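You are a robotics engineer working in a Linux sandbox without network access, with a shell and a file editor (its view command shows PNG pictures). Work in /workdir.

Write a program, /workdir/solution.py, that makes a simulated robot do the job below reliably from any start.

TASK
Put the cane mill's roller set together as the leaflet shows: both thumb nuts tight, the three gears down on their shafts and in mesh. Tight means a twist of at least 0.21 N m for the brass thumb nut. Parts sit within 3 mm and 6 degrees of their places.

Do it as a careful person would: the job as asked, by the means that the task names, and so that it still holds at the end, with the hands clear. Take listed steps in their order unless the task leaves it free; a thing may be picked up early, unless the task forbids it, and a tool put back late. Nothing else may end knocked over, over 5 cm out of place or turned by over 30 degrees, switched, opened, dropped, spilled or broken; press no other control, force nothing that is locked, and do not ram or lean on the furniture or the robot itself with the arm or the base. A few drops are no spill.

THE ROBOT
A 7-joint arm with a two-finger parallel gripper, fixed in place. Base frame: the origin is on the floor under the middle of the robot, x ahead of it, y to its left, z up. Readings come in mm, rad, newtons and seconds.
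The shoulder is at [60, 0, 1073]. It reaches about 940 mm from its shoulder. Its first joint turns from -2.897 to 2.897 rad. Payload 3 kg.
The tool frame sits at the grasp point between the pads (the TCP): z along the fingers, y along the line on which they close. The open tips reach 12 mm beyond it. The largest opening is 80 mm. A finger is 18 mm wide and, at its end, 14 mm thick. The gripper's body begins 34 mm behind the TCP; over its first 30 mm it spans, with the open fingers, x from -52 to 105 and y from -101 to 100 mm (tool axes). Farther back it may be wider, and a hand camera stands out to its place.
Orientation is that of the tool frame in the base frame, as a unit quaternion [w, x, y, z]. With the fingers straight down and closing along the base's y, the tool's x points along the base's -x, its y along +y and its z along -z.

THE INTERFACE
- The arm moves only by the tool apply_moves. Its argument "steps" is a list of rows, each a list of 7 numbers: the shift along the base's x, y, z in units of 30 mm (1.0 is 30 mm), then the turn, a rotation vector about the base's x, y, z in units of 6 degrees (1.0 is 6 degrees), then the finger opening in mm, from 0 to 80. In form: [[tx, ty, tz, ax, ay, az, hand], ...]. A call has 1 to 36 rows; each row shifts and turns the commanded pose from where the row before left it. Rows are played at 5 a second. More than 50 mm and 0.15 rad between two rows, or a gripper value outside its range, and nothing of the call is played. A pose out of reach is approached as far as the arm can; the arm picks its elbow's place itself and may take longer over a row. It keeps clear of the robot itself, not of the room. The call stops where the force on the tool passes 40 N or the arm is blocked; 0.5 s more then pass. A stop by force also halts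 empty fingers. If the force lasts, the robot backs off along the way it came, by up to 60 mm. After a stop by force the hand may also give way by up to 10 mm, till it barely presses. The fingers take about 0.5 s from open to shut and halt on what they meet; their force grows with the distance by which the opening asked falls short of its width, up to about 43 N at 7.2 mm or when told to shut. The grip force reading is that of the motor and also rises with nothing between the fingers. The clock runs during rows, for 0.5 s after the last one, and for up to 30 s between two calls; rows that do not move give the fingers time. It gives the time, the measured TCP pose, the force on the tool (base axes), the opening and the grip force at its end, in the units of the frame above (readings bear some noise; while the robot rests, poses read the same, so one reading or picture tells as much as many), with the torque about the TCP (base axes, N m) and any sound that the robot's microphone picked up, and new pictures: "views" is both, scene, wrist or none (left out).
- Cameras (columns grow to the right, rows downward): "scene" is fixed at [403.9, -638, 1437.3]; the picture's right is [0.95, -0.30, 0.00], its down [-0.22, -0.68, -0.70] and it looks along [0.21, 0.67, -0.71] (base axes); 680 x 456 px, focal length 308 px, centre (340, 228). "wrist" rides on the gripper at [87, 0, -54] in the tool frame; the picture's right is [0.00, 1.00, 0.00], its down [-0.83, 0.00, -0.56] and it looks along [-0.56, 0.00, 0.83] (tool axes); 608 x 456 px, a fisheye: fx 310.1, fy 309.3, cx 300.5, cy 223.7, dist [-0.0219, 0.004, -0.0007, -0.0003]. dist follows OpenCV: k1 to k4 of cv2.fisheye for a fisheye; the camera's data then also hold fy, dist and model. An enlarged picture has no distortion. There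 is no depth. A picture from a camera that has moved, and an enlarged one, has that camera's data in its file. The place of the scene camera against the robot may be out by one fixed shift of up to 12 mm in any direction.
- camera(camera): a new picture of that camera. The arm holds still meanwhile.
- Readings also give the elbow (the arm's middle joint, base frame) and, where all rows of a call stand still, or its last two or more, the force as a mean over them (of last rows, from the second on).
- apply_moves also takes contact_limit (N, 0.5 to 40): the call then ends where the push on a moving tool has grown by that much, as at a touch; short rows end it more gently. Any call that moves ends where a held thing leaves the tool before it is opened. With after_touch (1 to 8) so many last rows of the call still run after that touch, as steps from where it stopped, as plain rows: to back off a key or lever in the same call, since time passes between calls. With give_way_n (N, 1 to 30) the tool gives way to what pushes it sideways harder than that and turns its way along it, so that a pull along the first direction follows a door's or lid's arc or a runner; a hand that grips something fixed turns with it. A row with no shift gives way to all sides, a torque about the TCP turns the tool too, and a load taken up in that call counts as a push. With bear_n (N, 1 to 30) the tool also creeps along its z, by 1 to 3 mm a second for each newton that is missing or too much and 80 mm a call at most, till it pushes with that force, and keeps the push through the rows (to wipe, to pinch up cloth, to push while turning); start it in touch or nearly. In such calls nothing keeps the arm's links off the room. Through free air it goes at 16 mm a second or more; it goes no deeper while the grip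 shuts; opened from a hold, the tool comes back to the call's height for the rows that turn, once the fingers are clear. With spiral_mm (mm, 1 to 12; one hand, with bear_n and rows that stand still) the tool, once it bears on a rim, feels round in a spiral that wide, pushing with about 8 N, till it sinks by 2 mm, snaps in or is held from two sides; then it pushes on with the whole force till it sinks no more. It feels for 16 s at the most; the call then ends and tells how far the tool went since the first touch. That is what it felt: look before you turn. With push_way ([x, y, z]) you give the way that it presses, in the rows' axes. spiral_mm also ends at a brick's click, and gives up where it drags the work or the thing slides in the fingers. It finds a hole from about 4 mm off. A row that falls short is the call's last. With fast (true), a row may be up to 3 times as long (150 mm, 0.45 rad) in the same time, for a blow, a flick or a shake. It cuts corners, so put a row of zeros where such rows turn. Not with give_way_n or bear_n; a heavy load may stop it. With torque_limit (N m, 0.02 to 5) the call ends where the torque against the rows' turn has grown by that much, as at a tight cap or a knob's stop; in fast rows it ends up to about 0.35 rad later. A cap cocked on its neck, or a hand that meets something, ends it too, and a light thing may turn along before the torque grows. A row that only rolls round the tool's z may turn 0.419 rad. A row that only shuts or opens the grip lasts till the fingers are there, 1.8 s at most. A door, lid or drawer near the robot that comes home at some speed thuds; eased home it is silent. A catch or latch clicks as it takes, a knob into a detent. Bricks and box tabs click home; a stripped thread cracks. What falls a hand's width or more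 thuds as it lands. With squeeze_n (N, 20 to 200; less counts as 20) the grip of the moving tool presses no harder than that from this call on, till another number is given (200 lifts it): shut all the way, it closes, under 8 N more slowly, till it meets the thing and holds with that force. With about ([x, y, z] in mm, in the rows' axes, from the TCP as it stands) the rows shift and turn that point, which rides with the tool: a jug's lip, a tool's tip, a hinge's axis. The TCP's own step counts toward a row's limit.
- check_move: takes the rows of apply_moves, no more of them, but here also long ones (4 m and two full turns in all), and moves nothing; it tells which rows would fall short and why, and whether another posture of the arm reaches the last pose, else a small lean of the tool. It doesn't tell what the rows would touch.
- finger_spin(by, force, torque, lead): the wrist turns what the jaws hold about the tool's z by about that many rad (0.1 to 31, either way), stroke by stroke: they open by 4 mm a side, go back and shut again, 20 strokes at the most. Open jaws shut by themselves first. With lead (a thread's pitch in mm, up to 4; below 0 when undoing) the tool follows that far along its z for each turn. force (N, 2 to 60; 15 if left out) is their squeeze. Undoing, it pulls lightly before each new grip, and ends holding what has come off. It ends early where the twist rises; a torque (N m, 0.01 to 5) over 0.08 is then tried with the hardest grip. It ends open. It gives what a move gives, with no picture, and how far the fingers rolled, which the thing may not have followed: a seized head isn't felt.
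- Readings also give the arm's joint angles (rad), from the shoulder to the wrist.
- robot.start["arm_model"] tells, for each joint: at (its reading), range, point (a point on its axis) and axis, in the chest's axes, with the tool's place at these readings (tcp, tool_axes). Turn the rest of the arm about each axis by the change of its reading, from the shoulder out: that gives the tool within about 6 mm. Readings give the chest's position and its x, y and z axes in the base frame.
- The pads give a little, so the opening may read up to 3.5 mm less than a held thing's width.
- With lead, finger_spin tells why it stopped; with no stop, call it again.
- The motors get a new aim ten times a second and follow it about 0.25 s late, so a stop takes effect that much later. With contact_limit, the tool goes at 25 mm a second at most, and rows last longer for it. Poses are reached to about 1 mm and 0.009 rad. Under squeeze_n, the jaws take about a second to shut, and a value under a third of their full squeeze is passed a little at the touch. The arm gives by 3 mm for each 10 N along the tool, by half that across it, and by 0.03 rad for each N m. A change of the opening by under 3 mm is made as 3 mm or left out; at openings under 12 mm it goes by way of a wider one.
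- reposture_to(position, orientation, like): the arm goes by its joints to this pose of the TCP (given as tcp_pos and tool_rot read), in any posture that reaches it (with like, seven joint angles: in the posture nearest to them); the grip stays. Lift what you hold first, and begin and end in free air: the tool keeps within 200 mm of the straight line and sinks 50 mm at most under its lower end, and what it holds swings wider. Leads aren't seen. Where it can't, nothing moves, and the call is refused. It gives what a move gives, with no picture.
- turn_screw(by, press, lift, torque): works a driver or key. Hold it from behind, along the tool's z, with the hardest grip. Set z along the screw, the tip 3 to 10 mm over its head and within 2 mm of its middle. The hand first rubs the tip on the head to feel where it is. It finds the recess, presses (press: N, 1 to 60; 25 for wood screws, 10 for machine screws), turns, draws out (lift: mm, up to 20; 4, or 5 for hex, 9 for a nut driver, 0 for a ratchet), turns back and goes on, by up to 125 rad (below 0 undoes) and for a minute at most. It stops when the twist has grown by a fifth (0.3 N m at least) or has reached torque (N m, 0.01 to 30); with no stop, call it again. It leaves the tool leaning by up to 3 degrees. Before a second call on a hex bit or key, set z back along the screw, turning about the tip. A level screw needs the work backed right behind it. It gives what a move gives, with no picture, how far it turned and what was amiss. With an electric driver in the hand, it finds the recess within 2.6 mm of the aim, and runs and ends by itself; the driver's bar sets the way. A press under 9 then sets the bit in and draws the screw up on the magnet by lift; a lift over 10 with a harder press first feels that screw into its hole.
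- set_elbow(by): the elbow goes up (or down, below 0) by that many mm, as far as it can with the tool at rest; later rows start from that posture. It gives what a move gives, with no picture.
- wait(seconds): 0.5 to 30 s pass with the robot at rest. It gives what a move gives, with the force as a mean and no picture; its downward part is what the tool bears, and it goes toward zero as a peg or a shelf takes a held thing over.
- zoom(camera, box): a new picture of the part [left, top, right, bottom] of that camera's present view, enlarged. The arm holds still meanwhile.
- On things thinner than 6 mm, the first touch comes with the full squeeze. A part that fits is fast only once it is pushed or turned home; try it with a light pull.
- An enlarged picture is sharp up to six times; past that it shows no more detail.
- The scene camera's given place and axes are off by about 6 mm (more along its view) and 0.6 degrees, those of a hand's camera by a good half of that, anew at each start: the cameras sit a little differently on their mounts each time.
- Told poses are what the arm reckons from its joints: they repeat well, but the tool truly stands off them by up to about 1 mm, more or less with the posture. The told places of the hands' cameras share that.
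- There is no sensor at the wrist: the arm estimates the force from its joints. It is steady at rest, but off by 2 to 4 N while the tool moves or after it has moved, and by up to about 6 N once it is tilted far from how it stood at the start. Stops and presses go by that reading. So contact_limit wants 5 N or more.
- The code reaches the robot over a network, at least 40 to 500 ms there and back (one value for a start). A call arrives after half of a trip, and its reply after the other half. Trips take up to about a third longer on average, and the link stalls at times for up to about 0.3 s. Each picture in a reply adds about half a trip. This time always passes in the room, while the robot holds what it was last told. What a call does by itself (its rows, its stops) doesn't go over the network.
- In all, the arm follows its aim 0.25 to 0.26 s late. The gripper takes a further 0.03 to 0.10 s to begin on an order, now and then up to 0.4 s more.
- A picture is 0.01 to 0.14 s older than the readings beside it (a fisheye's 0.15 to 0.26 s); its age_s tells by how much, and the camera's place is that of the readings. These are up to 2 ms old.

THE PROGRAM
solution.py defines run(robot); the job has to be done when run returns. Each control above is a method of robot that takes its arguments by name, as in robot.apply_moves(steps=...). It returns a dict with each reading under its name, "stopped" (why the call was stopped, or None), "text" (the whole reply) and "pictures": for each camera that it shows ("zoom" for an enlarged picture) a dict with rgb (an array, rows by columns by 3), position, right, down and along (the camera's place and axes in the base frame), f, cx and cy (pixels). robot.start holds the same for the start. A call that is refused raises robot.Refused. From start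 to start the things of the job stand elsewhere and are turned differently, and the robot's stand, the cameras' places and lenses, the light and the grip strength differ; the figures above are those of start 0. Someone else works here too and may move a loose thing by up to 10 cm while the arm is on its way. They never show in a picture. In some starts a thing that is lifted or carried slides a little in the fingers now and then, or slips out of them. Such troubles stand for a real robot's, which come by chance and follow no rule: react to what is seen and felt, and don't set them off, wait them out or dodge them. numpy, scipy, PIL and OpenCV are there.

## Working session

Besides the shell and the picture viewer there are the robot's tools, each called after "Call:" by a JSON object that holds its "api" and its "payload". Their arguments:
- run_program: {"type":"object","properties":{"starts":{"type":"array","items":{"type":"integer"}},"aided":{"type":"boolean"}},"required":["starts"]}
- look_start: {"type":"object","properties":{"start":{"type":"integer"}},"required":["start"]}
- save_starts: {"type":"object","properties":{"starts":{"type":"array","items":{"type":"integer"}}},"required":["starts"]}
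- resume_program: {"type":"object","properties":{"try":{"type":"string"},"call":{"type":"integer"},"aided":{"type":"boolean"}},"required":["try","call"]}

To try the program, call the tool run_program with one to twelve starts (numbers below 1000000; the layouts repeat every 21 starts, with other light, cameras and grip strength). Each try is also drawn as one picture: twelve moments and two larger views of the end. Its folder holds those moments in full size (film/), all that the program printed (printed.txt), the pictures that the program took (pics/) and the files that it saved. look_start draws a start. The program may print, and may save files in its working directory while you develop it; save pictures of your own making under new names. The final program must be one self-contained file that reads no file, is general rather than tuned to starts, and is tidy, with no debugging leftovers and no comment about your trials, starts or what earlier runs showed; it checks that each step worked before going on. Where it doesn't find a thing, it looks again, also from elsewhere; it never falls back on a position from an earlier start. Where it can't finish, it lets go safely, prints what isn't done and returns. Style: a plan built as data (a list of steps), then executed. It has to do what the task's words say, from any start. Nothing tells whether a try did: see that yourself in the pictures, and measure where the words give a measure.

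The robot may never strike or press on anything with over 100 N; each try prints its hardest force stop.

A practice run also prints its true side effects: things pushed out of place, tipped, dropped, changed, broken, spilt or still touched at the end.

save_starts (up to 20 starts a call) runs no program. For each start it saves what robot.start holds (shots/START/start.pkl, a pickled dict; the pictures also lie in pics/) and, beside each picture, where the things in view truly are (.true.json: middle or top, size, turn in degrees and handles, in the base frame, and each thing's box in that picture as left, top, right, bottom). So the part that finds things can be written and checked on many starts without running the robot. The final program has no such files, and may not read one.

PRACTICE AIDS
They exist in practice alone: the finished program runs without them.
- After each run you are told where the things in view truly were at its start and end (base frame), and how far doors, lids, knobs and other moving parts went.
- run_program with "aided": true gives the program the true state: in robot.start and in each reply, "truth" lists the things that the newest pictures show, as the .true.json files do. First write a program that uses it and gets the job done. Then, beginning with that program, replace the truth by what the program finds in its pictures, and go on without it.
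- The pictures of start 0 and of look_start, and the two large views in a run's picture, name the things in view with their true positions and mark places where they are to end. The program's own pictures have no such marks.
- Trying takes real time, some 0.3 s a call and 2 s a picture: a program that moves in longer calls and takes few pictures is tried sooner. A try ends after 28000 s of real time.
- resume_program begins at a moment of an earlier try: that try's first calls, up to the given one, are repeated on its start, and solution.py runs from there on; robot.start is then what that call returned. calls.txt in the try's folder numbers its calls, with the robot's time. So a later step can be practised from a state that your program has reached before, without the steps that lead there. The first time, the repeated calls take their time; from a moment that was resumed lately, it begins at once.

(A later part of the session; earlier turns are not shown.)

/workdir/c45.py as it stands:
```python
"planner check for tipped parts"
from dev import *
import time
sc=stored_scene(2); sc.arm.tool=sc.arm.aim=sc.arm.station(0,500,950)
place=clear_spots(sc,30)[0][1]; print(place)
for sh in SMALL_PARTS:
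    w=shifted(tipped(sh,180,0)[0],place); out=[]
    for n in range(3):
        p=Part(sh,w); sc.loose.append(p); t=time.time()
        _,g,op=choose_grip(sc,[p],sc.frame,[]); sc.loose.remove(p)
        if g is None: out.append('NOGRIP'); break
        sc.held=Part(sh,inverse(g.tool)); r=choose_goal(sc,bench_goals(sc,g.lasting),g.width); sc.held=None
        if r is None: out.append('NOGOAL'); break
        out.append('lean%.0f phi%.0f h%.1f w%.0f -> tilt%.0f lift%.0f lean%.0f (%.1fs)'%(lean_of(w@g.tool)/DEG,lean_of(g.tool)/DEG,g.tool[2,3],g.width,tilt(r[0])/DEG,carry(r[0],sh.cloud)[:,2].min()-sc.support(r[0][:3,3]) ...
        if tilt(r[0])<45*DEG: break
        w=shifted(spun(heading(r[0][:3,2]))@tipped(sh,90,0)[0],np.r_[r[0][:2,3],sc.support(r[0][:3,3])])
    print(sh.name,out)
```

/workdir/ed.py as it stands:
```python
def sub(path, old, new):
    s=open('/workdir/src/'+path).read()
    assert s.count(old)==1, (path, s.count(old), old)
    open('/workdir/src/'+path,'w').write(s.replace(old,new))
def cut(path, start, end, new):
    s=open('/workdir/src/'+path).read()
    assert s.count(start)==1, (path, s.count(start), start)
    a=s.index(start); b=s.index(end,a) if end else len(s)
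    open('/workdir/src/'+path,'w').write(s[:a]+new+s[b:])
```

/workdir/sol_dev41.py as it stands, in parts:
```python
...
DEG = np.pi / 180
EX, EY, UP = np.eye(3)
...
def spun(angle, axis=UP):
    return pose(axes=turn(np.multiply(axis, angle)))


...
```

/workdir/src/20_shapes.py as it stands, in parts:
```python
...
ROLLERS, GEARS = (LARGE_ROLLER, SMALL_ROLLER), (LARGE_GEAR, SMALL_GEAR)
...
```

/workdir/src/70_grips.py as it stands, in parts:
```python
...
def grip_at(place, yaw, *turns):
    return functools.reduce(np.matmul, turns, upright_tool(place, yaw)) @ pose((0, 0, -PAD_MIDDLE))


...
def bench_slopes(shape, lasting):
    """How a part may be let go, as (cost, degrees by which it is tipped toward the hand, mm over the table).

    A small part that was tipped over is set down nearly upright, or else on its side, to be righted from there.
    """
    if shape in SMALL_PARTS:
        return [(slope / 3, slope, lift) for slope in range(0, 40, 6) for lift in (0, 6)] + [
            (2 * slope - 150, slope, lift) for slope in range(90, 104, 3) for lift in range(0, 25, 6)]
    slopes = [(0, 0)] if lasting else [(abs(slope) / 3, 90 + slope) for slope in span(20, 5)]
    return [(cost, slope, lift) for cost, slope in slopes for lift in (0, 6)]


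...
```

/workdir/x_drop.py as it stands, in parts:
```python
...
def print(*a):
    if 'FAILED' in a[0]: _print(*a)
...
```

```bash
cd /workdir; export OMP_NUM_THREADS=1 OPENBLAS_NUM_THREADS=1; python3 - <<'E'
from ed import *
sub('70_grips.py',"""        return [(slope / 3, slope, lift) for slope in range(0, 40, 6) for lift in (0, 6)] + [
            (2 * slope - 150, slope, lift) for slope in range(90, 104, 3) for lift in range(0, 25, 6)]
""","""        side = 84 if shape in GEARS else 93
        return [(slope / 3, slope, lift) for slope in range(0, 40, 6) for lift in (0, 6)] + [
            (30 + 2 * more, side + more, lift) for more in (0, 3, 6, 9) for lift in range(0, 25, 6)]
""")
E
python3 c45.py; python3 - <<'E'
from dev import *
# sign of the pitch in the harness
g=grip_at((0,0,0),0,spun(40*DEG,EY)); print(g[2,0], np.arcsin(g[2,0])/DEG)
E
./build.sh x_dev.py x_log.py x_toss.py
```

```text
[423.89 278.67 740.87]
bush ['lean44 phi136 h-2.3 w32 -> tilt102 lift18 lean34 (8.6s)', 'lean45 phi45 h19.8 w32 -> tilt24 lift-0 lean21 (2.4s)']
thumb nut ['lean48 phi132 h-2.1 w30 -> tilt102 lift6 lean30 (5.9s)', 'lean45 phi45 h18.8 w30 -> tilt24 lift0 lean21 (2.4s)']
large gear ['lean48 phi132 h-2.1 w65 -> tilt93 lift12 lean39 (5.3s)', 'lean51 phi40 h28.5 w24 -> tilt12 lift0 lean28 (1.9s)']
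small gear ['lean48 phi132 h-2.1 w50 -> tilt93 lift18 lean39 (7.0s)', 'lean50 phi40 h28.5 w24 -> tilt12 lift0 lean28 (1.7s)']
0.6427876096865393 39.99999999999999
2245 solution.py
```

Call:
{"api": "run_program", "payload": {"starts": [500,501,502,503,506,507,509,510,511,514], "aided": true}}

```text
start 500: the program ran to its end; ended at 1286 s after 665 calls; force stops 0; side effects: none; picture: runs/044_start500/film.png
truly, at the start (base frame, mm): cane mill frame middle [774.0, 62.0, 800.0], turned -162.0 degrees; large mill roller middle [559.0, 129.0, 799.0], turned 77.0 degrees; brass bush middle [724.0, -160.0, 751.0], turned 158.0 degrees; large gear middle [610.0, -262.0, 755.0], turned -97.0 degrees; small mill roller middle [667.0, 576.0, 761.0], turned 8.0 degrees; brass bush middle [682.0, -271.0, 751.0], turned -7.0 degrees; small gear middle [621.0, -174.0, 755.0], turned -80.0 degrees; small mill roller middle [784.0, 477.0, 803.0], turned -110.0 degrees; brass bush middle [671.0, -355.0, 751.0], turned -7.0 degrees; small gear middle [600.0, -349.0, 755.0], turned -63.0 degrees; bearing plate middle [810.0, -336.0, 770.0], turned 138.0 degrees; brass thumb nut middle [582.0, 387.0, 753.0], turned -93.0 degrees; brass thumb nut middle [693.0, 399.0, 753.0], turned 104.0 degrees; gear tray middle [711.0, -274.0, 748.0], turned -97.0 degrees
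truly, at the end (base frame, mm): cane mill frame middle [774.0, 62.0, 800.0], turned -162.0 degrees; large mill roller middle [559.0, 129.0, 799.0], turned 77.0 degrees; brass bush middle [597.0, 53.0, 747.0], turned 158.0 degrees; large gear middle [632.0, 9.0, 751.0], turned -54.0 degrees; small mill roller middle [667.0, 576.0, 761.0], turned 8.0 degrees; brass bush middle [682.0, -271.0, 751.0], turned -7.0 degrees; small gear middle [621.0, -174.0, 755.0], turned -80.0 degrees; small mill roller middle [784.0, 477.0, 803.0], turned -110.0 degrees; brass bush middle [693.0, -193.0, 751.0], turned 162.0 degrees; small gear middle [600.0, -349.0, 755.0], turned -63.0 degrees; bearing plate middle [810.0, -336.0, 770.0], turned 138.0 degrees; brass thumb nut middle [582.0, 387.0, 753.0], turned -93.0 degrees; brass thumb nut middle [693.0, 399.0, 753.0], turned 104.0 degrees

start 501: the program ran to its end; ended at 1224 s after 740 calls; force stops 0; side effects: none; picture: runs/044_start501/film.png
truly, at the start (base frame, mm): cane mill frame middle [427.0, 561.0, 800.0], turned 49.0 degrees; large mill roller middle [187.0, 642.0, 803.0], turned -160.0 degrees; brass bush middle [566.0, 420.0, 751.0], turned 7.0 degrees; large gear middle [546.0, 224.0, 755.0], turned -44.0 degrees; small mill roller middle [88.0, 714.0, 803.0], turned -172.0 degrees; brass bush middle [595.0, 276.0, 751.0], turned 46.0 degrees; small gear middle [482.0, 285.0, 755.0], turned -27.0 degrees; small mill roller middle [282.0, 826.0, 803.0], turned -127.0 degrees; brass bush middle [672.0, 218.0, 751.0], turned -149.0 degrees; small gear middle [612.0, 149.0, 755.0], turned 163.0 degrees; bearing plate middle [743.0, 343.0, 771.0], turned -35.0 degrees; brass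 thumb nut middle [92.0, 806.0, 753.0], turned 131.0 degrees; brass thumb nut middle [162.0, 786.0, 753.0], turned -129.0 degrees; gear tray middle [616.0, 298.0, 748.0], turned -44.0 degrees
truly, at the end (base frame, mm): cane mill frame middle [427.0, 561.0, 800.0], turned 49.0 degrees; large mill roller middle [187.0, 642.0, 803.0], turned -160.0 degrees; brass bush middle [566.0, 420.0, 751.0], turned 7.0 degrees; large gear middle [586.0, 253.0, 776.0], turned -108.0 degrees; small mill roller middle [88.0, 714.0, 803.0], turned -172.0 degrees; brass bush middle [460.0, 248.0, 760.0], turned -44.0 degrees; small gear middle [606.0, 352.0, 768.0], turned 35.0 degrees; small mill roller middle [282.0, 826.0, 803.0], turned -127.0 degrees; brass bush middle [672.0, 218.0, 751.0], turned -149.0 degrees; small gear middle [612.0, 149.0, 755.0], turned 163.0 degrees; bearing plate middle [743.0, 343.0, 771.0], turned -35.0 degrees; brass thumb nut middle [92.0, 806.0, 753.0], turned 131.0 degrees; brass thumb nut middle [600.0, 112.0, 764.0], turned -95.0 degrees

start 502: the program ran to its end; ended at 1271 s after 757 calls; force stops 0; side effects: none; picture: runs/044_start502/film.png
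truly, at the start (base frame, mm): cane mill frame middle [725.0, 96.0, 800.0], turned -102.0 degrees; large mill roller middle [587.0, 159.0, 799.0], turned 46.0 degrees; brass bush middle [661.0, -139.0, 751.0], turned -52.0 degrees; large gear middle [574.0, -251.0, 755.0], turned -74.0 degrees; small mill roller middle [731.0, 513.0, 803.0], turned -125.0 degrees; brass bush middle [644.0, -231.0, 751.0], turned 16.0 degrees; small gear middle [747.0, -103.0, 755.0], turned -150.0 degrees; small mill roller middle [579.0, 415.0, 803.0], turned -60.0 degrees; brass bush middle [667.0, -313.0, 751.0], turned 16.0 degrees; small gear middle [598.0, -336.0, 755.0], turned -40.0 degrees; bearing plate middle [764.0, -296.0, 770.0], turned -66.0 degrees; brass thumb nut middle [776.0, 372.0, 753.0], turned -34.0 degrees; brass thumb nut middle [601.0, 562.0, 749.0], turned 96.0 degrees; gear tray middle [673.0, -223.0, 748.0], turned -74.0 degrees
truly, at the end (base frame, mm): cane mill frame middle [725.0, 96.0, 800.0], turned -102.0 degrees; large mill roller middle [587.0, 159.0, 799.0], turned 46.0 degrees; brass bush middle [571.0, -52.0, 747.0], turned 83.0 degrees; large gear middle [583.0, -175.0, 776.0], turned 91.0 degrees; small mill roller middle [731.0, 513.0, 803.0], turned -125.0 degrees; brass bush middle [644.0, -231.0, 751.0], turned 16.0 degrees; small gear middle [747.0, -103.0, 755.0], turned -150.0 degrees; small mill roller middle [579.0, 415.0, 803.0], turned -60.0 degrees; brass bush middle [667.0, -313.0, 751.0], turned 16.0 degrees; small gear middle [598.0, -336.0, 755.0], turned -40.0 degrees; bearing plate middle [764.0, -296.0, 770.0], turned -66.0 degrees; brass thumb nut middle [601.0, 16.0, 755.0], turned -82.0 degrees; brass thumb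 nut middle [601.0, 562.0, 749.0], turned 96.0 degrees

start 503: the program crashed; ended at 1076 s after 659 calls; force stops 0; side effects: none; picture: runs/044_start503/film.png
truly, at the start (base frame, mm): cane mill frame middle [520.0, 498.0, 800.0], turned -43.0 degrees; large mill roller middle [374.0, 301.0, 799.0], turned 95.0 degrees; brass bush middle [615.0, 267.0, 751.0], turned -100.0 degrees; large gear middle [595.0, 172.0, 755.0], turned -53.0 degrees; small mill roller middle [230.0, 663.0, 803.0], turned -45.0 degrees; brass bush middle [652.0, 216.0, 751.0], turned 37.0 degrees; small gear middle [542.0, 242.0, 755.0], turned -36.0 degrees; small mill roller middle [344.0, 604.0, 803.0], turned 167.0 degrees; brass bush middle [704.0, 148.0, 751.0], turned 37.0 degrees; small gear middle [648.0, 102.0, 755.0], turned -19.0 degrees; bearing plate middle [790.0, 259.0, 771.0], turned -76.0 degrees; brass thumb nut middle [153.0, 686.0, 753.0], turned 3.0 degrees; brass thumb nut middle [180.0, 767.0, 753.0], turned -168.0 degrees; gear tray middle [676.0, 234.0, 748.0], turned -53.0 degrees
truly, at the end (base frame, mm): cane mill frame middle [520.0, 498.0, 800.0], turned -43.0 degrees; large mill roller middle [374.0, 301.0, 799.0], turned 95.0 degrees; brass bush middle [615.0, 267.0, 751.0], turned -100.0 degrees; large gear middle [650.0, 213.0, 776.0], turned -160.0 degrees; small mill roller middle [230.0, 663.0, 803.0], turned -45.0 degrees; brass bush middle [440.0, 396.0, 747.0], turned 108.0 degrees; small gear middle [542.0, 242.0, 755.0], turned -36.0 degrees; small mill roller middle [344.0, 604.0, 803.0], turned 167.0 degrees; brass bush middle [704.0, 148.0, 751.0], turned 37.0 degrees; small gear middle [648.0,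 102.0, 755.0], turned -19.0 degrees; bearing plate middle [790.0, 259.0, 771.0], turned -76.0 degrees; brass thumb nut middle [328.0, 437.0, 749.0], turned -58.0 degrees; brass thumb nut middle [180.0, 767.0, 753.0], turned -168.0 degrees; gear tray middle [676.0, 234.0, 748.0], turned -53.0 degrees; leaflet middle [675.0, 662.0, 873.0], turned -47.0 degrees
The arm stays in its posture: it found no way there; nothing moved
Traceback (most recent call last):
  File "solution.py", line 2084, in run
    try: go(robot)
         ~~^^^^^^^
  File "solution.py", line 2158, in go
    try: _run(robot)
         ~~~~^^^^^^^
  File "solution.py", line 2245, in _run
    f.leave()
    ~~~~~~~^^
  File "solution.py", line 1774, in leave
    scene.travel(arm.station(arm.bearing(scene.frame[:3, 3]), 450, scene.level + 330), opening=80)
    ~~~~~~~~~~~~^^^^^^^^^^^^^^^^^^^^^^^^^^^^^^^^^^^^^^^^^^^^^^^^^^^^^^^^^^^^^^^^^^^^^^^^^^^^^^^^^^
  File "solution.py", line 1299, in travel
    arm.reach(*max(ways, key=lambda option: option[0])[1], target, opening=opening)
    ~~~~~~~~~^^^^^^^^^^^^^^^^^^^^^^^^^^^^^^^^^^^^^^^^^^^^^^^^^^^^^^^^^^^^^^^^^^^^^^
  File "solution.py", line 938, in reach
    raise Trouble('the arm fell short of a pose')
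<run_path>.Trouble: the arm fell short of a pose

start 506: the program ran to its end; ended at 1488 s after 871 calls; force stops 0; side effects: none; picture: runs/044_start506/film.png
truly, at the start (base frame, mm): cane mill frame middle [424.0, 518.0, 800.0], turned -128.0 degrees; large mill roller middle [267.0, 566.0, 803.0], turned -55.0 degrees; brass bush middle [642.0, 327.0, 751.0], turned -6.0 degrees; large gear middle [583.0, 131.0, 755.0], turned -45.0 degrees; small mill roller middle [198.0, 826.0, 803.0], turned -61.0 degrees; brass bush middle [618.0, 215.0, 751.0], turned 135.0 degrees; small gear middle [521.0, 194.0, 755.0], turned -28.0 degrees; small mill roller middle [257.0, 761.0, 803.0], turned 88.0 degrees; brass bush middle [694.0, 122.0, 751.0], turned 45.0 degrees; small gear middle [666.0, 56.0, 755.0], turned 113.0 degrees; bearing plate middle [792.0, 220.0, 771.0], turned -108.0 degrees; brass thumb nut middle [123.0, 647.0, 753.0], turned 69.0 degrees; brass thumb nut middle [208.0, 682.0, 753.0], turned -19.0 degrees; gear tray middle [655.0, 203.0, 748.0], turned -45.0 degrees
truly, at the end (base frame, mm): cane mill frame middle [424.0, 518.0, 800.0], turned -128.0 degrees; large mill roller middle [267.0, 566.0, 803.0], turned -55.0 degrees; brass bush middle [642.0, 327.0, 751.0], turned -6.0 degrees; large gear middle [635.0, 169.0, 776.0], turned -161.0 degrees; small mill roller middle [198.0, 826.0, 803.0], turned -61.0 degrees; brass bush middle [504.0, 331.0, 755.0], turned 68.0 degrees; small gear middle [424.0, 299.0, 751.0], turned -158.0 degrees; small mill roller middle [257.0, 761.0, 803.0], turned 88.0 degrees; brass bush middle [694.0, 122.0, 751.0], turned 45.0 degrees; small gear middle [666.0,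 56.0, 755.0], turned 113.0 degrees; bearing plate middle [792.0, 220.0, 771.0], turned -108.0 degrees; brass thumb nut middle [123.0, 647.0, 753.0], turned 69.0 degrees; brass thumb nut middle [208.0, 682.0, 753.0], turned -19.0 degrees

start 507: the program ran to its end; ended at 1637 s after 960 calls; force stops 0; side effects: none; picture: runs/044_start507/film.png
truly, at the start (base frame, mm): cane mill frame middle [493.0, 527.0, 800.0], turned 127.0 degrees; large mill roller middle [282.0, 440.0, 767.0], turned 43.0 degrees; brass bush middle [615.0, 375.0, 751.0], turned -166.0 degrees; large gear middle [563.0, 164.0, 755.0], turned -47.0 degrees; small mill roller middle [120.0, 864.0, 766.0], turned -142.0 degrees; brass bush middle [616.0, 213.0, 751.0], turned 43.0 degrees; small gear middle [503.0, 228.0, 755.0], turned -30.0 degrees; small mill roller middle [170.0, 668.0, 803.0], turned 60.0 degrees; brass bush middle [674.0, 151.0, 751.0], turned 43.0 degrees; small gear middle [607.0, 93.0, 755.0], turned -132.0 degrees; bearing plate middle [723.0, 266.0, 771.0], turned -114.0 degrees; brass thumb nut middle [272.0, 602.0, 753.0], turned -110.0 degrees; brass thumb nut middle [-4.0, 720.0, 749.0], turned 170.0 degrees; roller tray middle [187.0, 682.0, 748.0], turned -45.0 degrees
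truly, at the end (base frame, mm): cane mill frame middle [493.0, 527.0, 800.0], turned 127.0 degrees; large mill roller middle [282.0, 440.0, 767.0], turned 43.0 degrees; brass bush middle [615.0, 375.0, 751.0], turned -166.0 degrees; large gear middle [466.0, 353.0, 772.0], turned 142.0 degrees; small mill roller middle [120.0, 864.0, 766.0], turned -142.0 degrees; brass bush middle [629.0, 56.0, 757.0], turned 91.0 degrees; small gear middle [488.0, 214.0, 755.0], turned -130.0 degrees; small mill roller middle [170.0, 668.0, 803.0], turned 60.0 degrees; brass bush middle [674.0, 151.0, 751.0], turned 43.0 degrees; small gear middle [607.0, 93.0, 755.0], turned -132.0 degrees; bearing plate middle [723.0, 266.0, 771.0], turned -114.0 degrees; brass thumb nut middle [272.0, 602.0, 753.0], turned -110.0 degrees; brass thumb nut middle [-4.0, 720.0, 749.0], turned 170.0 degrees

start 509: the program ran to its end; ended at 1603 s after 938 calls; force stops 0; side effects: none; picture: runs/044_start509/film.png
truly, at the start (base frame, mm): cane mill frame middle [764.0, 100.0, 800.0], turned 30.0 degrees; large mill roller middle [583.0, 217.0, 799.0], turned 49.0 degrees; brass bush middle [673.0, -128.0, 751.0], turned 53.0 degrees; large gear middle [594.0, -203.0, 755.0], turned -90.0 degrees; small mill roller middle [606.0, 530.0, 803.0], turned 30.0 degrees; brass bush middle [669.0, -237.0, 751.0], turned -170.0 degrees; small gear middle [595.0, -115.0, 755.0], turned -73.0 degrees; small mill roller middle [751.0, 326.0, 803.0], turned -23.0 degrees; brass bush middle [666.0, -288.0, 751.0], turned 0.0 degrees; small gear middle [594.0, -291.0, 755.0], turned -56.0 degrees; bearing plate middle [769.0, -204.0, 771.0], turned -90.0 degrees; brass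 thumb nut middle [815.0, 434.0, 753.0], turned 126.0 degrees; brass thumb nut middle [826.0, 333.0, 753.0], turned 88.0 degrees; gear tray middle [696.0, -204.0, 748.0], turned -90.0 degrees
truly, at the end (base frame, mm): cane mill frame middle [764.0, 100.0, 800.0], turned 30.0 degrees; large mill roller middle [583.0, 217.0, 799.0], turned 49.0 degrees; brass bush middle [673.0, -127.0, 751.0], turned 54.0 degrees; large gear middle [601.0, -423.0, 772.0], turned -120.0 degrees; small mill roller middle [606.0, 530.0, 803.0], turned 30.0 degrees; brass bush middle [669.0, -236.0, 751.0], turned -170.0 degrees; small gear middle [603.0, -284.0, 769.0], turned -90.0 degrees; small mill roller middle [751.0, 326.0, 803.0], turned -23.0 degrees; brass bush middle [606.0, -184.0, 760.0], turned 119.0 degrees; small gear middle [583.0, 19.0, 751.0], turned -45.0 degrees; bearing plate middle [769.0, -204.0, 771.0], turned -90.0 degrees; brass thumb nut middle [815.0, 434.0, 753.0], turned 126.0 degrees; brass thumb nut middle [826.0, 333.0, 753.0], turned 88.0 degrees

start 510: the program ran to its end; ended at 1520 s after 805 calls; force stops 0; side effects: none; picture: runs/044_start510/film.png
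truly, at the start (base frame, mm): cane mill frame middle [405.0, 544.0, 800.0], turned 147.0 degrees; large mill roller middle [89.0, 507.0, 803.0], turned 145.0 degrees; brass bush middle [654.0, 139.0, 747.0], turned -128.0 degrees; large gear middle [469.0, 186.0, 755.0], turned -45.0 degrees; small mill roller middle [136.0, 831.0, 803.0], turned 122.0 degrees; brass bush middle [520.0, 237.0, 751.0], turned 45.0 degrees; small gear middle [407.0, 248.0, 755.0], turned -28.0 degrees; small mill roller middle [93.0, 671.0, 803.0], turned -64.0 degrees; brass bush middle [570.0, 199.0, 751.0], turned -84.0 degrees; small gear middle [531.0, 124.0, 755.0], turned -11.0 degrees; bearing plate middle [593.0, 333.0, 771.0], turned -63.0 degrees; brass thumb nut middle [195.0, 683.0, 753.0], turned -1.0 degrees; brass thumb nut middle [-13.0, 619.0, 753.0], turned 138.0 degrees; gear tray middle [541.0, 258.0, 748.0], turned -45.0 degrees
truly, at the end (base frame, mm): cane mill frame middle [405.0, 544.0, 800.0], turned 147.0 degrees; large mill roller middle [89.0, 507.0, 803.0], turned 145.0 degrees; brass bush middle [514.0, 181.0, 759.0], turned -167.0 degrees; large gear middle [469.0, 186.0, 755.0], turned -45.0 degrees; small mill roller middle [136.0, 831.0, 803.0], turned 122.0 degrees; brass bush middle [520.0, 237.0, 751.0], turned 45.0 degrees; small gear middle [407.0, 248.0, 755.0], turned -28.0 degrees; small mill roller middle [93.0, 671.0, 803.0], turned -64.0 degrees; brass bush middle [570.0, 199.0, 751.0], turned -84.0 degrees; small gear middle [478.0, 137.0, 769.0], turned 22.0 degrees; bearing plate middle [593.0, 333.0, 771.0], turned -63.0 degrees; brass thumb nut middle [181.0, 553.0, 758.0], turned 170.0 degrees; brass thumb nut middle [-13.0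, 619.0, 753.0], turned 138.0 degrees; gear tray middle [541.0, 258.0, 748.0], turned -45.0 degrees
The arm stays in its posture: it found no way there; nothing moved

start 511: the program crashed; ended at 684 s after 436 calls; force stops 0; side effects: none; picture: runs/044_start511/film.png
truly, at the start (base frame, mm): cane mill frame middle [477.0, -478.0, 800.0], turned -171.0 degrees; large mill roller middle [388.0, -329.0, 799.0], turned -117.0 degrees; brass bush middle [240.0, -551.0, 751.0], turned -38.0 degrees; large gear middle [131.0, -573.0, 755.0], turned -128.0 degrees; small mill roller middle [759.0, -106.0, 799.0], turned 63.0 degrees; brass bush middle [187.0, -617.0, 751.0], turned -38.0 degrees; small gear middle [185.0, -504.0, 755.0], turned -111.0 degrees; small mill roller middle [607.0, -125.0, 803.0], turned -172.0 degrees; brass bush middle [135.0, -684.0, 751.0], turned -38.0 degrees; small gear middle [76.0, -642.0, 755.0], turned -94.0 degrees; bearing plate middle [298.0, -672.0, 771.0], turned 76.0 degrees; brass thumb nut middle [817.0, -169.0, 749.0], turned -103.0 degrees; brass thumb nut middle [703.0, -53.0, 749.0], turned 3.0 degrees; gear tray middle [211.0, -636.0, 748.0], turned -128.0 degrees
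truly, at the end (base frame, mm): cane mill frame middle [477.0, -478.0, 800.0], turned -171.0 degrees; large mill roller middle [388.0, -329.0, 799.0], turned -117.0 degrees; brass bush middle [240.0, -551.0, 751.0], turned -38.0 degrees; large gear middle [131.0, -573.0, 755.0], turned -128.0 degrees; small mill roller middle [759.0, -106.0, 799.0], turned 63.0 degrees; brass bush middle [187.0, -617.0, 751.0], turned -38.0 degrees; small gear middle [295.0, -423.0, 765.0], turned -108.0 degrees; small mill roller middle [607.0, -125.0, 803.0], turned -172.0 degrees; brass bush middle [135.0, -684.0, 751.0], turned -38.0 degrees; small gear middle [76.0, -642.0, 755.0], turned -94.0 degrees; bearing plate middle [298.0, -672.0, 771.0], turned 76.0 degrees; brass thumb nut middle [656.0, -206.0, 753.0], turned -41.0 degrees; brass thumb nut middle [703.0, -53.0, 749.0], turned 3.0 degrees; roller tray middle [644.0, -237.0, 748.0], turned -138.0 degrees
Traceback (most recent call last):
  File "solution.py", line 2084, in run
    try: go(robot)
         ~~^^^^^^^
  File "solution.py", line 2158, in go
    try: _run(robot)
         ~~~~^^^^^^^
  File "solution.py", line 2231, in _run
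    if not sc.held: hand.take(shape, sc.frame)
                    ~~~~~~~~~^^^^^^^^^^^^^^^^^
  File "solution.py", line 1554, in take
    part, tool = self.approach(shape, seat)
                 ~~~~~~~~~~~~~^^^^^^^^^^^^^
  File "solution.py", line 2100, in g
    try: r = f(self, *a, **k)
             ~^^^^^^^^^^^^^^^
  File "solution.py", line 1533, in approach
    scene.doubt(part)
    ~~~~~~~~~~~^^^^^^
  File "solution.py", line 1177, in doubt
    self.search(part.shape, part.middle)
    ~~~~~~~~~~~^^^^^^^^^^^^^^^^^^^^^^^^^
  File "solution.py", line 2100, in g
    try: r = f(self, *a, **k)
             ~^^^^^^^^^^^^^^^
  File "solution.py", line 1171, in search
    self.take_stock([view for station in stations for view in self.survey(*station)], self.frame[:3, 3], 680)
    ~~~~~~~~~~~~~~~^^^^^^^^^^^^^^^^^^^^^^^^^^^^^^^^^^^^^^^^^^^^^^^^^^^^^^^^^^^^^^^^^^^^^^^^^^^^^^^^^^^^^^^^^^
  File "solution.py", line 1131, in take_stock
    found += sightings(shape, rest, views, spots, max(self.missing(shape), 0) + (9 if rest.rock else 3), things)
             ~~~~~~~~~^^^^^^^^^^^^^^^^^^^^^^^^^^^^^^^^^^^^^^^^^^^^^^^^^^^^^^^^^^^^^^^^^^^^^^^^^^^^^^^^^^^^^^^^^^
  File "solution.py", line 788, in sightings
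    doubt = doubt_of(shape, rest, match.pose, seen, spots[0, 2])
  File "solution.py", line 774, in doubt_of
    facing = max(abs(unit(view.eye - where[:3, 3]) @ where[:3, 2]) for view in views)
ValueError: max() iterable argument is empty

start 514: the program crashed; ended at 1476 s after 861 calls; force stops 0; side effects: none; picture: runs/044_start514/film.png
truly, at the start (base frame, mm): cane mill frame middle [355.0, 522.0, 800.0], turned 180.0 degrees; large mill roller middle [114.0, 535.0, 803.0], turned 43.0 degrees; brass bush middle [478.0, 310.0, 751.0], turned 40.0 degrees; large gear middle [478.0, 198.0, 755.0], turned -50.0 degrees; small mill roller middle [155.0, 729.0, 803.0], turned -122.0 degrees; brass bush middle [533.0, 245.0, 751.0], turned 40.0 degrees; small gear middle [421.0, 265.0, 755.0], turned -33.0 degrees; small mill roller middle [86.0, 792.0, 803.0], turned 85.0 degrees; brass bush middle [602.0, 155.0, 751.0], turned 53.0 degrees; small gear middle [536.0, 131.0, 755.0], turned -16.0 degrees; bearing plate middle [670.0, 222.0, 770.0], turned 94.0 degrees; brass thumb nut middle [-72.0, 725.0, 749.0], turned 161.0 degrees; brass thumb nut middle [193.0, 623.0, 753.0], turned 156.0 degrees; gear tray middle [556.0, 265.0, 748.0], turned -50.0 degrees
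truly, at the end (base frame, mm): cane mill frame middle [355.0, 522.0, 800.0], turned 180.0 degrees; large mill roller middle [114.0, 535.0, 803.0], turned 43.0 degrees; brass bush middle [576.0, 118.0, 753.0], turned -23.0 degrees; large gear middle [328.0, 366.0, 772.0], turned 151.0 degrees; small mill roller middle [155.0, 729.0, 803.0], turned -122.0 degrees; brass bush middle [533.0, 245.0, 751.0], turned 42.0 degrees; small gear middle [585.0, 225.0, 755.0], turned -98.0 degrees; small mill roller middle [86.0, 792.0, 803.0], turned 85.0 degrees; brass bush middle [602.0, 155.0, 751.0], turned 53.0 degrees; small gear middle [596.0, 24.0, 751.0], turned -129.0 degrees; bearing plate middle [670.0, 222.0, 770.0], turned 94.0 degrees; brass thumb nut middle [-21.0, 658.0, 759.0], turned -38.0 degrees; brass thumb nut middle [193.0, 623.0, 753.0], turned 156.0 degrees; roller tray middle [117.0, 682.0, 748.0], turned -45.0 degrees
The arm stays in its posture: it found no way there; nothing moved
Traceback (most recent call last):
  File "solution.py", line 2084, in run
    try: go(robot)
         ~~^^^^^^^
  File "solution.py", line 2158, in go
    try: _run(robot)
         ~~~~^^^^^^^
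  File "solution.py", line 2231, in _run
    if not sc.held: hand.take(shape, sc.frame)
                    ~~~~~~~~~^^^^^^^^^^^^^^^^^
  File "solution.py", line 1554, in take
    part, tool = self.approach(shape, seat)
                 ~~~~~~~~~~~~~^^^^^^^^^^^^^
  File "solution.py", line 2100, in g
    try: r = f(self, *a, **k)
             ~^^^^^^^^^^^^^^^
  File "solution.py", line 1533, in approach
    scene.doubt(part)
    ~~~~~~~~~~~^^^^^^
  File "solution.py", line 1177, in doubt
    self.search(part.shape, part.middle)
    ~~~~~~~~~~~^^^^^^^^^^^^^^^^^^^^^^^^^
  File "solution.py", line 2100, in g
    try: r = f(self, *a, **k)
             ~^^^^^^^^^^^^^^^
  File "solution.py", line 1171, in search
    self.take_stock([view for station in stations for view in self.survey(*station)], self.frame[:3, 3], 680)
    ~~~~~~~~~~~~~~~^^^^^^^^^^^^^^^^^^^^^^^^^^^^^^^^^^^^^^^^^^^^^^^^^^^^^^^^^^^^^^^^^^^^^^^^^^^^^^^^^^^^^^^^^^
  File "solution.py", line 1131, in take_stock
    found += sightings(shape, rest, views, spots, max(self.missing(shape), 0) + (9 if rest.rock else 3), things)
             ~~~~~~~~~^^^^^^^^^^^^^^^^^^^^^^^^^^^^^^^^^^^^^^^^^^^^^^^^^^^^^^^^^^^^^^^^^^^^^^^^^^^^^^^^^^^^^^^^^^
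  File "solution.py", line 788, in sightings
    doubt = doubt_of(shape, rest, match.pose, seen, spots[0, 2])
  File "solution.py", line 774, in doubt_of
    facing = max(abs(unit(view.eye - where[:3, 3]) @ where[:3, 2]) for view in views)
ValueError: max() iterable argument is empty
```

```bash
cd /workdir; for d in runs/044_start*; do echo "== $d"; grep -h "TOSS\|RESULT" $d/log.txt | sed 's/\[[-0-9. ]*\] yaw [-0-9.]* tilt [0-9.]* //; s/\.0//g' | grep -v ", 0)\]$" | cut -c1-130; done
```

```text
== runs/044_start500
== runs/044_start501
t119 TOSS bush -> [([460, 248, 759], 90)]
RESULT bush FAILED [([460, 248, 759], 90)] state 1
t354 TOSS small gear -> [([606, 352, 768], 90)]
RESULT small gear FAILED [([606, 352, 768], 90)] state 2
t627 TOSS large gear -> [([586, 253, 776], 90)]
RESULT large gear FAILED [([586, 253, 776], 90)] state 3
t946 TOSS thumb nut -> [([600, 112, 764], 175)]
RESULT thumb nut FAILED [([600, 112, 764], 175)] state 4
== runs/044_start502
t223 TOSS bush -> []
RESULT bush True takes 2 attempt 0 [([545, -24, 747], 0)] state 1
t376 TOSS thumb nut -> [([595, 58, 755], 90)]
RESULT thumb nut FAILED [([595, 58, 755], 90)] state 2
t779 TOSS large gear -> [([523, 43, 751], 180)]
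RESULT large gear FAILED [([583, -175, 776], 90)] state 3
== runs/044_start503
t172 TOSS large gear -> [([650, 213, 776], 90)]
RESULT large gear FAILED [([650, 213, 776], 90)] state 1
t822 TOSS thumb nut -> [([328, 437, 749], 180)]
RESULT thumb nut FAILED [([328, 437, 749], 180)] state 2
== runs/044_start506
t124 TOSS small gear -> [([497, 164, 755], 180)]
RESULT small gear True takes 3 attempt 0 [([404, 299, 751], 0)] state 1
t313 TOSS bush -> [([501, 366, 747], 180)]
RESULT bush FAILED [([510, 351, 755], 90)] state 2
t677 TOSS large gear -> [([635, 169, 776], 90)]
RESULT large gear FAILED [([635, 169, 776], 90)] state 3
t1045 TOSS small gear -> [([433, 296, 751], 180)]
RESULT small gear True takes 1 attempt 3 [([424, 299, 751], 0)] state 4
== runs/044_start507
t127 TOSS small gear -> [([488, 214, 755], 180)]
RESULT small gear FAILED [([488, 214, 755], 180)] state 1
t333 TOSS bush -> [([629, 56, 757], 158)]
RESULT bush FAILED [([629, 56, 757], 158)] state 2
t708 TOSS large gear -> [([395, 309, 751], 180)]
RESULT large gear True takes 3 attempt 1 [([414, 368, 751], 0)] state 3
t1013 TOSS large gear -> [([466, 353, 772], 90)]
RESULT large gear FAILED [([466, 353, 772], 90)] state 4
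== runs/044_start509
t169 TOSS small gear -> [([696, -141, 765], 28)]
RESULT small gear True takes 2 attempt 2 [([583, 19, 751], 0)] state 1
t373 TOSS large gear -> [([616, -205, 755], 180)]
RESULT large gear FAILED [([601, -423, 772], 90)] state 2
t789 TOSS small gear -> [([583, -116, 755], 180)]
RESULT small gear FAILED [([603, -284, 769], 90)] state 3
t1024 TOSS bush -> [([606, -192, 760], 90)]
RESULT bush FAILED [([606, -184, 760], 90)] state 4
== runs/044_start510
t142 TOSS thumb nut -> [([181, 553, 758], 90)]
RESULT thumb nut FAILED [([181, 553, 758], 90)] state 1
t588 TOSS small gear -> [([478, 136, 768], 90)]
RESULT small gear FAILED [([478, 136, 768], 90)] state 2
t1032 TOSS bush -> [([514, 181, 759], 90)]
RESULT bush FAILED [([514, 181, 759], 90)] state 3
== runs/044_start511
t176 TOSS thumb nut -> [([656, -206, 753], 180)]
RESULT thumb nut FAILED [([656, -206, 753], 180)] state 1
t420 TOSS small gear -> [([295, -423, 765], 90)]
== runs/044_start514
t129 TOSS bush -> [([576, 118, 753], 11)]
RESULT bush FAILED [([576, 118, 753], 11)] state 1
t568 TOSS thumb nut -> [([-21, 658, 759], 90)]
RESULT thumb nut FAILED [([-21, 658, 759], 90)] state 2
t895 TOSS small gear -> []
RESULT small gear True takes 3 attempt 0 [([596, 24, 751], 0)] state 3
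t1079 TOSS large gear -> [([447, 293, 755], 180)]
```

```bash
cd /workdir; for s in 501 502 500; do echo "== $s"; sed -n '/take_stock\|done; call/,$p' runs/044_start$s/log.txt | grep -v " play \|EXTRA\| lower \|recover $" | sed 's/\.0\b//g; s/ yaw [-0-9.]*//g' | cut -c1-165 | head -75; done
```

```text
== 501
t65 v18 carry_out ===== find the frame and the parts done; call 53 cpu 37 rss 339 dq -22 missing {}
t102 v19 sight bush [595.81 276.94 744.20] tilt 0 m0.97,0.97
t105 v20 sight bush [595.77 276.82 744.20] tilt 0 m0.77,0.66
t105 v20 approach lean40 tw20 d667 lasting True op46
t111 v21 measure [-12.33   0.02  16.95] slant -40.4 moved 0.30 m0.92,0.92
t119 TOSS bush [526.92 236.00 818.71] tilt 92.2 -> [([460, 248, 759], 90)]
t142 v24 reposture [0.689, -0.278, 0.021, 2.194, 0.005, 1.225, -0.003](0.5097483935693679, 0.002853683305295182)
t174 v34 search bush missing 0 ['[672.96 218.73 743.64] tilt 0', '[566.00 420.67 743.92] tilt 0', '[217.54 864.06 743.58] tilt 0']
t195 v37 search bush missing 0 ['[672.96 218.73 743.64] tilt 0', '[566.00 420.67 743.92] tilt 0', '[217.03 861.12 743.93] tilt 0']
t195 v37 approach TROUBLE there is no way to take the bush m0.45,0.46
   attempt failed: there is no way to take the bush
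t213 v40 search bush missing 0 ['[672.96 218.73 743.64] tilt 0', '[566.00 420.67 743.92] tilt 0', '[316.19 791.61 743.68] tilt 0']
t213 v40 approach TROUBLE there is no way to take the bush m0.43,0.39
   attempt failed: there is no way to take the bush
t232 v43 search bush missing 0 ['[672.96 218.73 743.64] tilt 0', '[566.00 420.67 743.92] tilt 0', '[240.51 708.15 743.28] tilt 0']
t232 v43 approach TROUBLE there is no way to take the bush m0.46,0.38
   attempt failed: there is no way to take the bush
t253 v46 search bush missing 0 ['[672.96 218.73 743.64] tilt 0', '[566.00 420.67 743.92] tilt 0', '[316.62 791.97 743.02] tilt 0']
t253 v46 approach TROUBLE there is no way to take the bush m0.43,0.42
   attempt failed: there is no way to take the bush
RESULT bush FAILED [([460, 248, 759], 90)] state 1
t264 v47 sight thumb nut [161.76 786.78 744.19] tilt 0 m0.74,0.70
t267 v48 sight thumb nut [161.78 786.78 744.18] tilt 0 m0.79,0.70
t267 v48 approach lean20 tw114 d688 lasting True op44
t272 v49 measure [-4.54 -0.02 17.25] slant -20 moved 0.65 m0.77,0.79
t287 TOSS thumb nut [745.40 136.66 808.19] tilt 72.2 -> [([738, 151, 749], 0)]
t297 v50 sight thumb nut [738.97 151.72 740.19] tilt 0 m0.66,0.65
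t300 v51 sight thumb nut [738.89 151.77 740.17] tilt 0 m0.82,0.55
t300 v51 approach lean40 tw-56 d697 lasting True op44
t305 v52 measure [-10.4   -0.05  15.81] slant -39.6 moved 0.39 m0.72,0.76
t318 TOSS thumb nut [744.65 139.58 813.00] tilt 91.8 -> [([732, 148, 749], 0)]
t334 v53 sight small gear [482.47 285.93 744.19] tilt 0 m0.82,0.29
t338 v54 sight small gear [482.51 285.98 744.20] tilt 0 m0.82,0.25
t338 v54 approach lean40 tw16 d577 lasting True op38
t344 v55 measure [-17.45   0.01  23.55] slant -39.9 moved 0.75 m0.84,0.83
t354 TOSS small gear [544.74 296.75 818.66] tilt 92.1 -> [([606, 352, 768], 90)]
t368 v58 search small gear missing 0 ['[612.08 150.00 743.96] tilt 0', '[703.40 351.84 741.52] tilt 0']
t388 v61 search small gear missing 0 ['[612.08 150.00 743.96] tilt 0', '[754.59 361.51 741.51] tilt 0']
t388 v61 approach TROUBLE there is no way to take the small gear m0.40,0.08
   attempt failed: there is no way to take the small gear
t553 v99 search small gear missing 1 ['[612.08 150.00 743.96] tilt 0']
t553 v99 approach TROUBLE there is no way to take the small gear m0.39,0.25
   attempt failed: there is no way to take the small gear
   attempt failed: not found
   attempt failed: not found
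RESULT small gear FAILED [([606, 352, 768], 90)] state 2
t607 v100 sight large gear [545.80 224.83 744.17] tilt 0 m0.33,0.34
t611 v101 sight large gear [545.84 224.87 744.16] tilt 0 m0.37,0.20
t611 v101 approach lean40 tw18 d600 lasting True op38
t618 v102 measure [-16.88   0.    23.45] slant -40.1 moved 0.57 m0.87,0.87
t627 TOSS large gear [595.83 251.20 818.36] tilt 92.1 -> [([586, 253, 776], 90)]
t640 v105 search large gear missing 0 ['[703.33 351.22 741.85] tilt 0']
t703 v118 search large gear missing 0 ['[763.47 311.42 741.66] tilt 0']
t703 v118 approach TROUBLE there is no way to take the large gear m0.43,0.11
   attempt failed: there is no way to take the large gear
t872 v156 search large gear missing 1 []
t872 v156 approach TROUBLE there is no way to take the large gear m0.49,0.44
   attempt failed: there is no way to take the large gear
   attempt failed: not found
   attempt failed: not found
RESULT large gear FAILED [([586, 253, 776], 90)] state 3
t926 v157 sight thumb nut [732.44 148.22 740.19] tilt 0 m0.70,0.72
t929 v158 sight thumb nut [732.36 148.24 740.17] tilt 0 m0.81,0.46
t929 v158 approach lean40 tw-56 d691 lasting True op44
t934 v159 measure [-9.95  0.04 15.04] slant -39.9 moved 0.91 m0.75,0.75
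t946 TOSS thumb nut [599.51 149.44 817.24] tilt 92.1 -> [([600, 112, 764], 175)]
t959 v162 search thumb nut missing 0 ['[92.30 806.99 744.26] tilt 0', '[601.08 112.42 746.55] tilt 0']
t989 v165 search thumb nut missing 0 ['[92.30 806.99 744.26] tilt 0', '[600.85 112.07 744.87] tilt 0']
t989 v165 approach TROUBLE there is no way to take the thumb nut m0.44,0.43
   attempt failed: there is no way to take the thumb nut
t1022 v168 search thumb nut missing 0 ['[92.30 806.99 744.26] tilt 0', '[456.10 250.08 744.01] tilt 0']
t1022 v168 approach TROUBLE there is no way to take the thumb nut m0.46,0.43
   attempt failed: there is no way to take the thumb nut
t1193 v207 search thumb nut missing 1 ['[92.30 806.99 744.26] tilt 0']
t1193 v207 sight TROUBLE the thumb nut was not where it had been m0.21,0.21
== 502
t71 v20 carry_out ===== find the frame and the parts done; call 57 cpu 36 rss 339 dq -10 missing {}
t129 v24 search thumb nut missing 0 ['[599.96 560.65 739.37] tilt 0', '[692.58 404.63 743.72] tilt 0']
t129 v24 sight TROUBLE the thumb nut was not where it had been m0.49,0.73
toss trouble the thumb nut was not where it had been
t142 v25 sight bush [661.37 -138.60 743.47] tilt 0 m0.95,0.95
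t145 v26 sight bush [661.33 -138.67 743.47] tilt 0 m0.73,0.73
t145 v26 approach lean35 tw11 d668 lasting True op46
t151 v27 measure [-10.69   0.21  17.54] slant -34.9 moved 0.27 m0.91,0.90
t161 TOSS bush [597.63 -165.51 816.61] tilt 87.2 -> [([592, -155, 751], 0)]
t168 v28 sight bush [592.01 -154.31 743.47] tilt 0 m0.96,0.93
t171 v29 sight bush [591.92 -154.29 743.47] tilt 0 m0.79,0.68
t171 v29 approach lean40 tw22 d615 lasting True op46
t177 v30 measure [-10.47  -0.    16.39] slant -39.7 moved 0.54 m0.93,0.90
t186 TOSS bush [564.54 -24.58 813.03] tilt 91.9 -> [([606, -26, 747], 0)]
t195 v30 reposture [0.054, -0.274, -0.005, 2.192, -0.002, 1.229, 0.002](0.27861180955085746, 0.004006631265852112)
t202 v31 sight bush [606.05 -25.88 739.47] tilt 0 m0.96,0.96
t204 v32 sight bush [606.01 -25.85 739.47] tilt 0 m0.83,0.71
t204 v32 approach lean40 tw124 d420 lasting True op46
t210 v33 measure [-10.44   0.02  15.5 ] slant -39.8 moved 1.34 m0.88,0.91
t223 TOSS bush [556.88 -37.96 813.41] tilt 91.9 -> []
t235 v36 search bush missing 0 ['[667.49 -312.98 743.23] tilt 0', '[643.62 -230.90 744.50] tilt 0', '[527.29 -5.98 739.16] tilt 0']
t238 v37 sight bush [527.38 -5.84 754.10] tilt 180 m0.84,0.47
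t259 v41 sight bush [527.07 -6.00 754.81] tilt 180 m0.69,0.70
t264 v42 sight bush [527.07 -5.98 754.74] tilt 180 m0.71,0.73
t264 v42 approach lean44 tw-24 d543 lasting False op46
t271 v43 measure [-0.2  -0.07  3.91] slant 136.1 moved 0.70 m0.89,0.89
   goal tilt 102 lift 18 lean 34
t282 v44 measure [-0.15 -0.23  3.99] slant 136.1 moved 0.18 m0.82,0.85
t287 v44 let_go truth [([514, -20, 747], 0)]
t287 v44 set_down 
t304 v48 sight bush [511.90 -17.58 741.61] tilt 14.1 m0.62,0.38
t314 v49 sight bush [513.82 -19.63 739.49] tilt 0 m0.57,0.71
t320 v50 sight bush [513.88 -19.57 739.54] tilt 0 m0.49,0.44
t327 v51 sight bush [513.91 -19.51 739.59] tilt 0 m0.43,0.46
t327 v51 approach lean0 tw23 d382 lasting True op46
t334 v52 measure [-0.04 -0.12 16.74] slant -0 moved 0.49 m0.87,0.87
   goal tilt 0 lift 0 lean 0
t337 v53 measure [-0.04 -0.25 16.67] slant -0 moved 0.15 m0.86,0.86
t343 v53 let_go truth [([545, -24, 747], 0)]
t343 v53 set_down 
RESULT bush True takes 2 attempt 0 [([545, -24, 747], 0)] state 1
t348 v53 reposture [0.047, -0.278, 0.002, 2.196, -0.002, 1.222, 0.003](0.6464362472665063, 0.0022227658449246747)
t355 v54 sight thumb nut [692.17 404.06 743.47] tilt 0 m0.69,0.61
t358 v55 sight thumb nut [692.16 404.07 743.45] tilt 0 m0.74,0.49
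t358 v55 approach lean40 tw-105 d642 lasting True op44
t365 v56 measure [-9.37 -0.08 15.2 ] slant -40 moved 0.98 m0.76,0.73
t376 TOSS thumb nut [602.05 58.00 811.57] tilt 92.2 -> [([595, 58, 755], 90)]
t396 v59 reposture [0.124, -0.276, -0.014, 2.194, -0.003, 1.225, 0.002](0.3554794980863979, 0.0009401210512082127)
t428 v69 search thumb nut missing 0 ['[599.96 560.65 739.37] tilt 0', '[591.78 58.08 742.84] tilt 0']
t437 v70 sight thumb nut [605.39 60.65 752.73] tilt 89.2 m0.63,0.78
t486 v83 search thumb nut missing 0 ['[599.96 560.65 739.37] tilt 0', '[591.75 58.27 743.34] tilt 0']
t486 v83 approach TROUBLE there is no way to take the thumb nut m0.31,0.09
   attempt failed: there is no way to take the thumb nut
t500 v84 sight thumb nut [605.21 60.54 752.50] tilt 89.3 m0.57,0.78
t632 v122 search thumb nut missing 1 ['[599.96 560.65 739.37] tilt 0']
t632 v122 approach TROUBLE there is no way to take the thumb nut m0.53,0.35
   attempt failed: there is no way to take the thumb nut
   attempt failed: not found
   attempt failed: not found
RESULT thumb nut FAILED [([595, 58, 755], 90)] state 2
t679 v122 approach TROUBLE the arm fell short of a pose m
toss trouble the arm fell short of a pose
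t689 v123 sight bush [545.06 -23.40 739.47] tilt 0 m0.96,0.82
t692 v124 sight bush [544.85 -23.46 739.46] tilt 0 m0.78,0.75
t692 v124 approach lean40 tw45 d513 lasting True op46
t698 v125 measure [-11.27   0.05  15.53] slant -39.9 moved 0.40 m0.89,0.91
t707 TOSS bush [556.59 -38.41 813.89] tilt 92.1 -> [([570, -52, 747], 0)]
t716 v125 reposture [0.056, -0.276, -0.007, 2.194, -0.002, 1.223, -0.002](0.45614005821829806, 0.004159980149542422)
t722 v126 sight bush [570.47 -52.25 739.47] tilt 0 m0.96,0.96
t725 v127 sight bush [570.40 -52.18 739.48] tilt 0 m0.79,0.72
t725 v127 approach lean40 tw75 d474 lasting True op46
t730 v128 measure [-11.71   0.17  16.22] slant -39.9 moved 0.40 m0.89,0.90
t741 TOSS bush [557.63 -37.72 813.54] tilt 91.9 -> [([571, -52, 747], 0)]
t749 v128 reposture [0.051, -0.278, -0.003, 2.194, 0, 1.223, 0.002](0.7825774030951954, 0.0034998965885835657)
t759 v129 sight large gear [574.50 -250.57 743.46] tilt 0 m0.39,0.31
== 500
t72 v18 carry_out ===== find the frame and the parts done; call 53 cpu 57 rss 333 dq -25 missing {}
t107 v18 approach TROUBLE the arm fell short of a pose m0.27,0.18
toss trouble the arm fell short of a pose
t119 v19 sight bush [724.66 -159.53 744.06] tilt 0 m0.96,0.69
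t122 v20 sight bush [724.59 -159.58 744.06] tilt 0 m0.80,0.62
t122 v20 approach lean40 tw85 d617 lasting True op46
t129 v21 measure [-11.51  -0.    16.68] slant -40 moved 0.14 m0.91,0.88
t138 TOSS bush [608.91 -3.62 813.30] tilt 92 -> [([629, 15, 747], 0)]
t145 v21 reposture [0.033, -0.276, -0.002, 2.192, -0.003, 1.227, 0.003](0.24469326588666915, 0.004799622460494028)
t152 v22 sight bush [671.21 -354.83 744.05] tilt 0 m0.96,0.69
t156 v23 sight bush [671.30 -354.91 744.07] tilt 0 m0.81,0.62
t156 v23 approach lean40 tw-63 d692 lasting True op46
t162 v24 measure [-10.67  -0.08  15.77] slant -40 moved 0.70 m0.93,0.92
t174 TOSS bush [687.66 -207.37 817.24] tilt 92.1 -> [([693, -193, 751], 0)]
t180 v24 approach TROUBLE the arm fell short of a pose m
toss trouble the arm fell short of a pose
t193 v24 approach TROUBLE the arm fell short of a pose m
toss trouble the arm fell short of a pose
t214 v24 approach TROUBLE the arm fell short of a pose m
toss trouble the arm fell short of a pose
t224 v24 approach TROUBLE the arm fell short of a pose m
toss trouble the arm fell short of a pose
t236 v25 sight large gear [610.58 -261.87 744.03] tilt 0 m0.37,0.28
t241 v26 sight large gear [610.51 -261.77 744.02] tilt 0 m0.33,0.35
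t241 v26 approach lean40 tw16 d676 lasting True op38
t248 v27 measure [-17.25  -0.01  23.01] slant -40 moved 0.34 m0.86,0.86
t259 TOSS large gear [616.01 -38.88 814.83] tilt 92 -> [([632, 9, 751], 0)]
t267 v27 reposture [-0.017, -0.278, 0.009, 2.194, -0.002, 1.225, 0.002](0.42394479873013324, 0.004093369375485988)
t274 v27 approach TROUBLE the arm fell short of a pose m
toss trouble the arm fell short of a pose
t291 v27 approach TROUBLE the arm fell short of a pose m
toss trouble the arm fell short of a pose
t304 v27 approach TROUBLE the arm fell short of a pose m
toss trouble the arm fell short of a pose
t325 v27 approach TROUBLE the arm fell short of a pose m
toss trouble the arm fell short of a pose
t339 v27 approach TROUBLE the arm fell short of a pose m
toss trouble the arm fell short of a pose
t528 v65 search large gear missing 1 []
t528 v65 approach TROUBLE there is no way to take the large gear m0.64,0.51
toss trouble there is no way to take the large gear
t568 v65 approach TROUBLE the arm fell short of a pose m
toss trouble the arm fell short of a pose
t581 v65 approach TROUBLE the arm fell short of a pose m
toss trouble the arm fell short of a pose
t594 v65 approach TROUBLE the arm fell short of a pose m
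toss trouble the arm fell short of a pose
t615 v65 approach TROUBLE the arm fell short of a pose m
toss trouble the arm fell short of a pose
t625 v65 approach TROUBLE the arm fell short of a pose m
toss trouble the arm fell short of a pose
t778 v100 search large gear missing 1 []
t778 v100 approach TROUBLE no large gear was found m0.26,0.28
toss trouble no large gear was found
t818 v100 approach TROUBLE the arm fell short of a pose m
toss trouble the arm fell short of a pose
t831 v100 approach TROUBLE the arm fell short of a pose m
toss trouble the arm fell short of a pose
t844 v100 approach TROUBLE the arm fell short of a pose m
toss trouble the arm fell short of a pose
t865 v100 approach TROUBLE the arm fell short of a pose m
toss trouble the arm fell short of a pose
t874 v100 approach TROUBLE the arm fell short of a pose m
toss trouble the arm fell short of a pose
t915 v110 search large gear missing 0 ['[845.61 -349.29 741.02] tilt 0']
t991 v123 search large gear missing 0 ['[845.37 -349.38 741.02] tilt 0']
t991 v123 approach TROUBLE there is no way to take the large gear m0.25,0.23
toss trouble there is no way to take the large gear
t1010 v123 approach TROUBLE the arm fell short of a pose m
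toss trouble the arm fell short of a pose
t1023 v123 approach TROUBLE the arm fell short of a pose m
toss trouble the arm fell short of a pose
t1036 v123 approach TROUBLE the arm fell short of a pose m
toss trouble the arm fell short of a pose
t1057 v123 approach TROUBLE the arm fell short of a pose m
```

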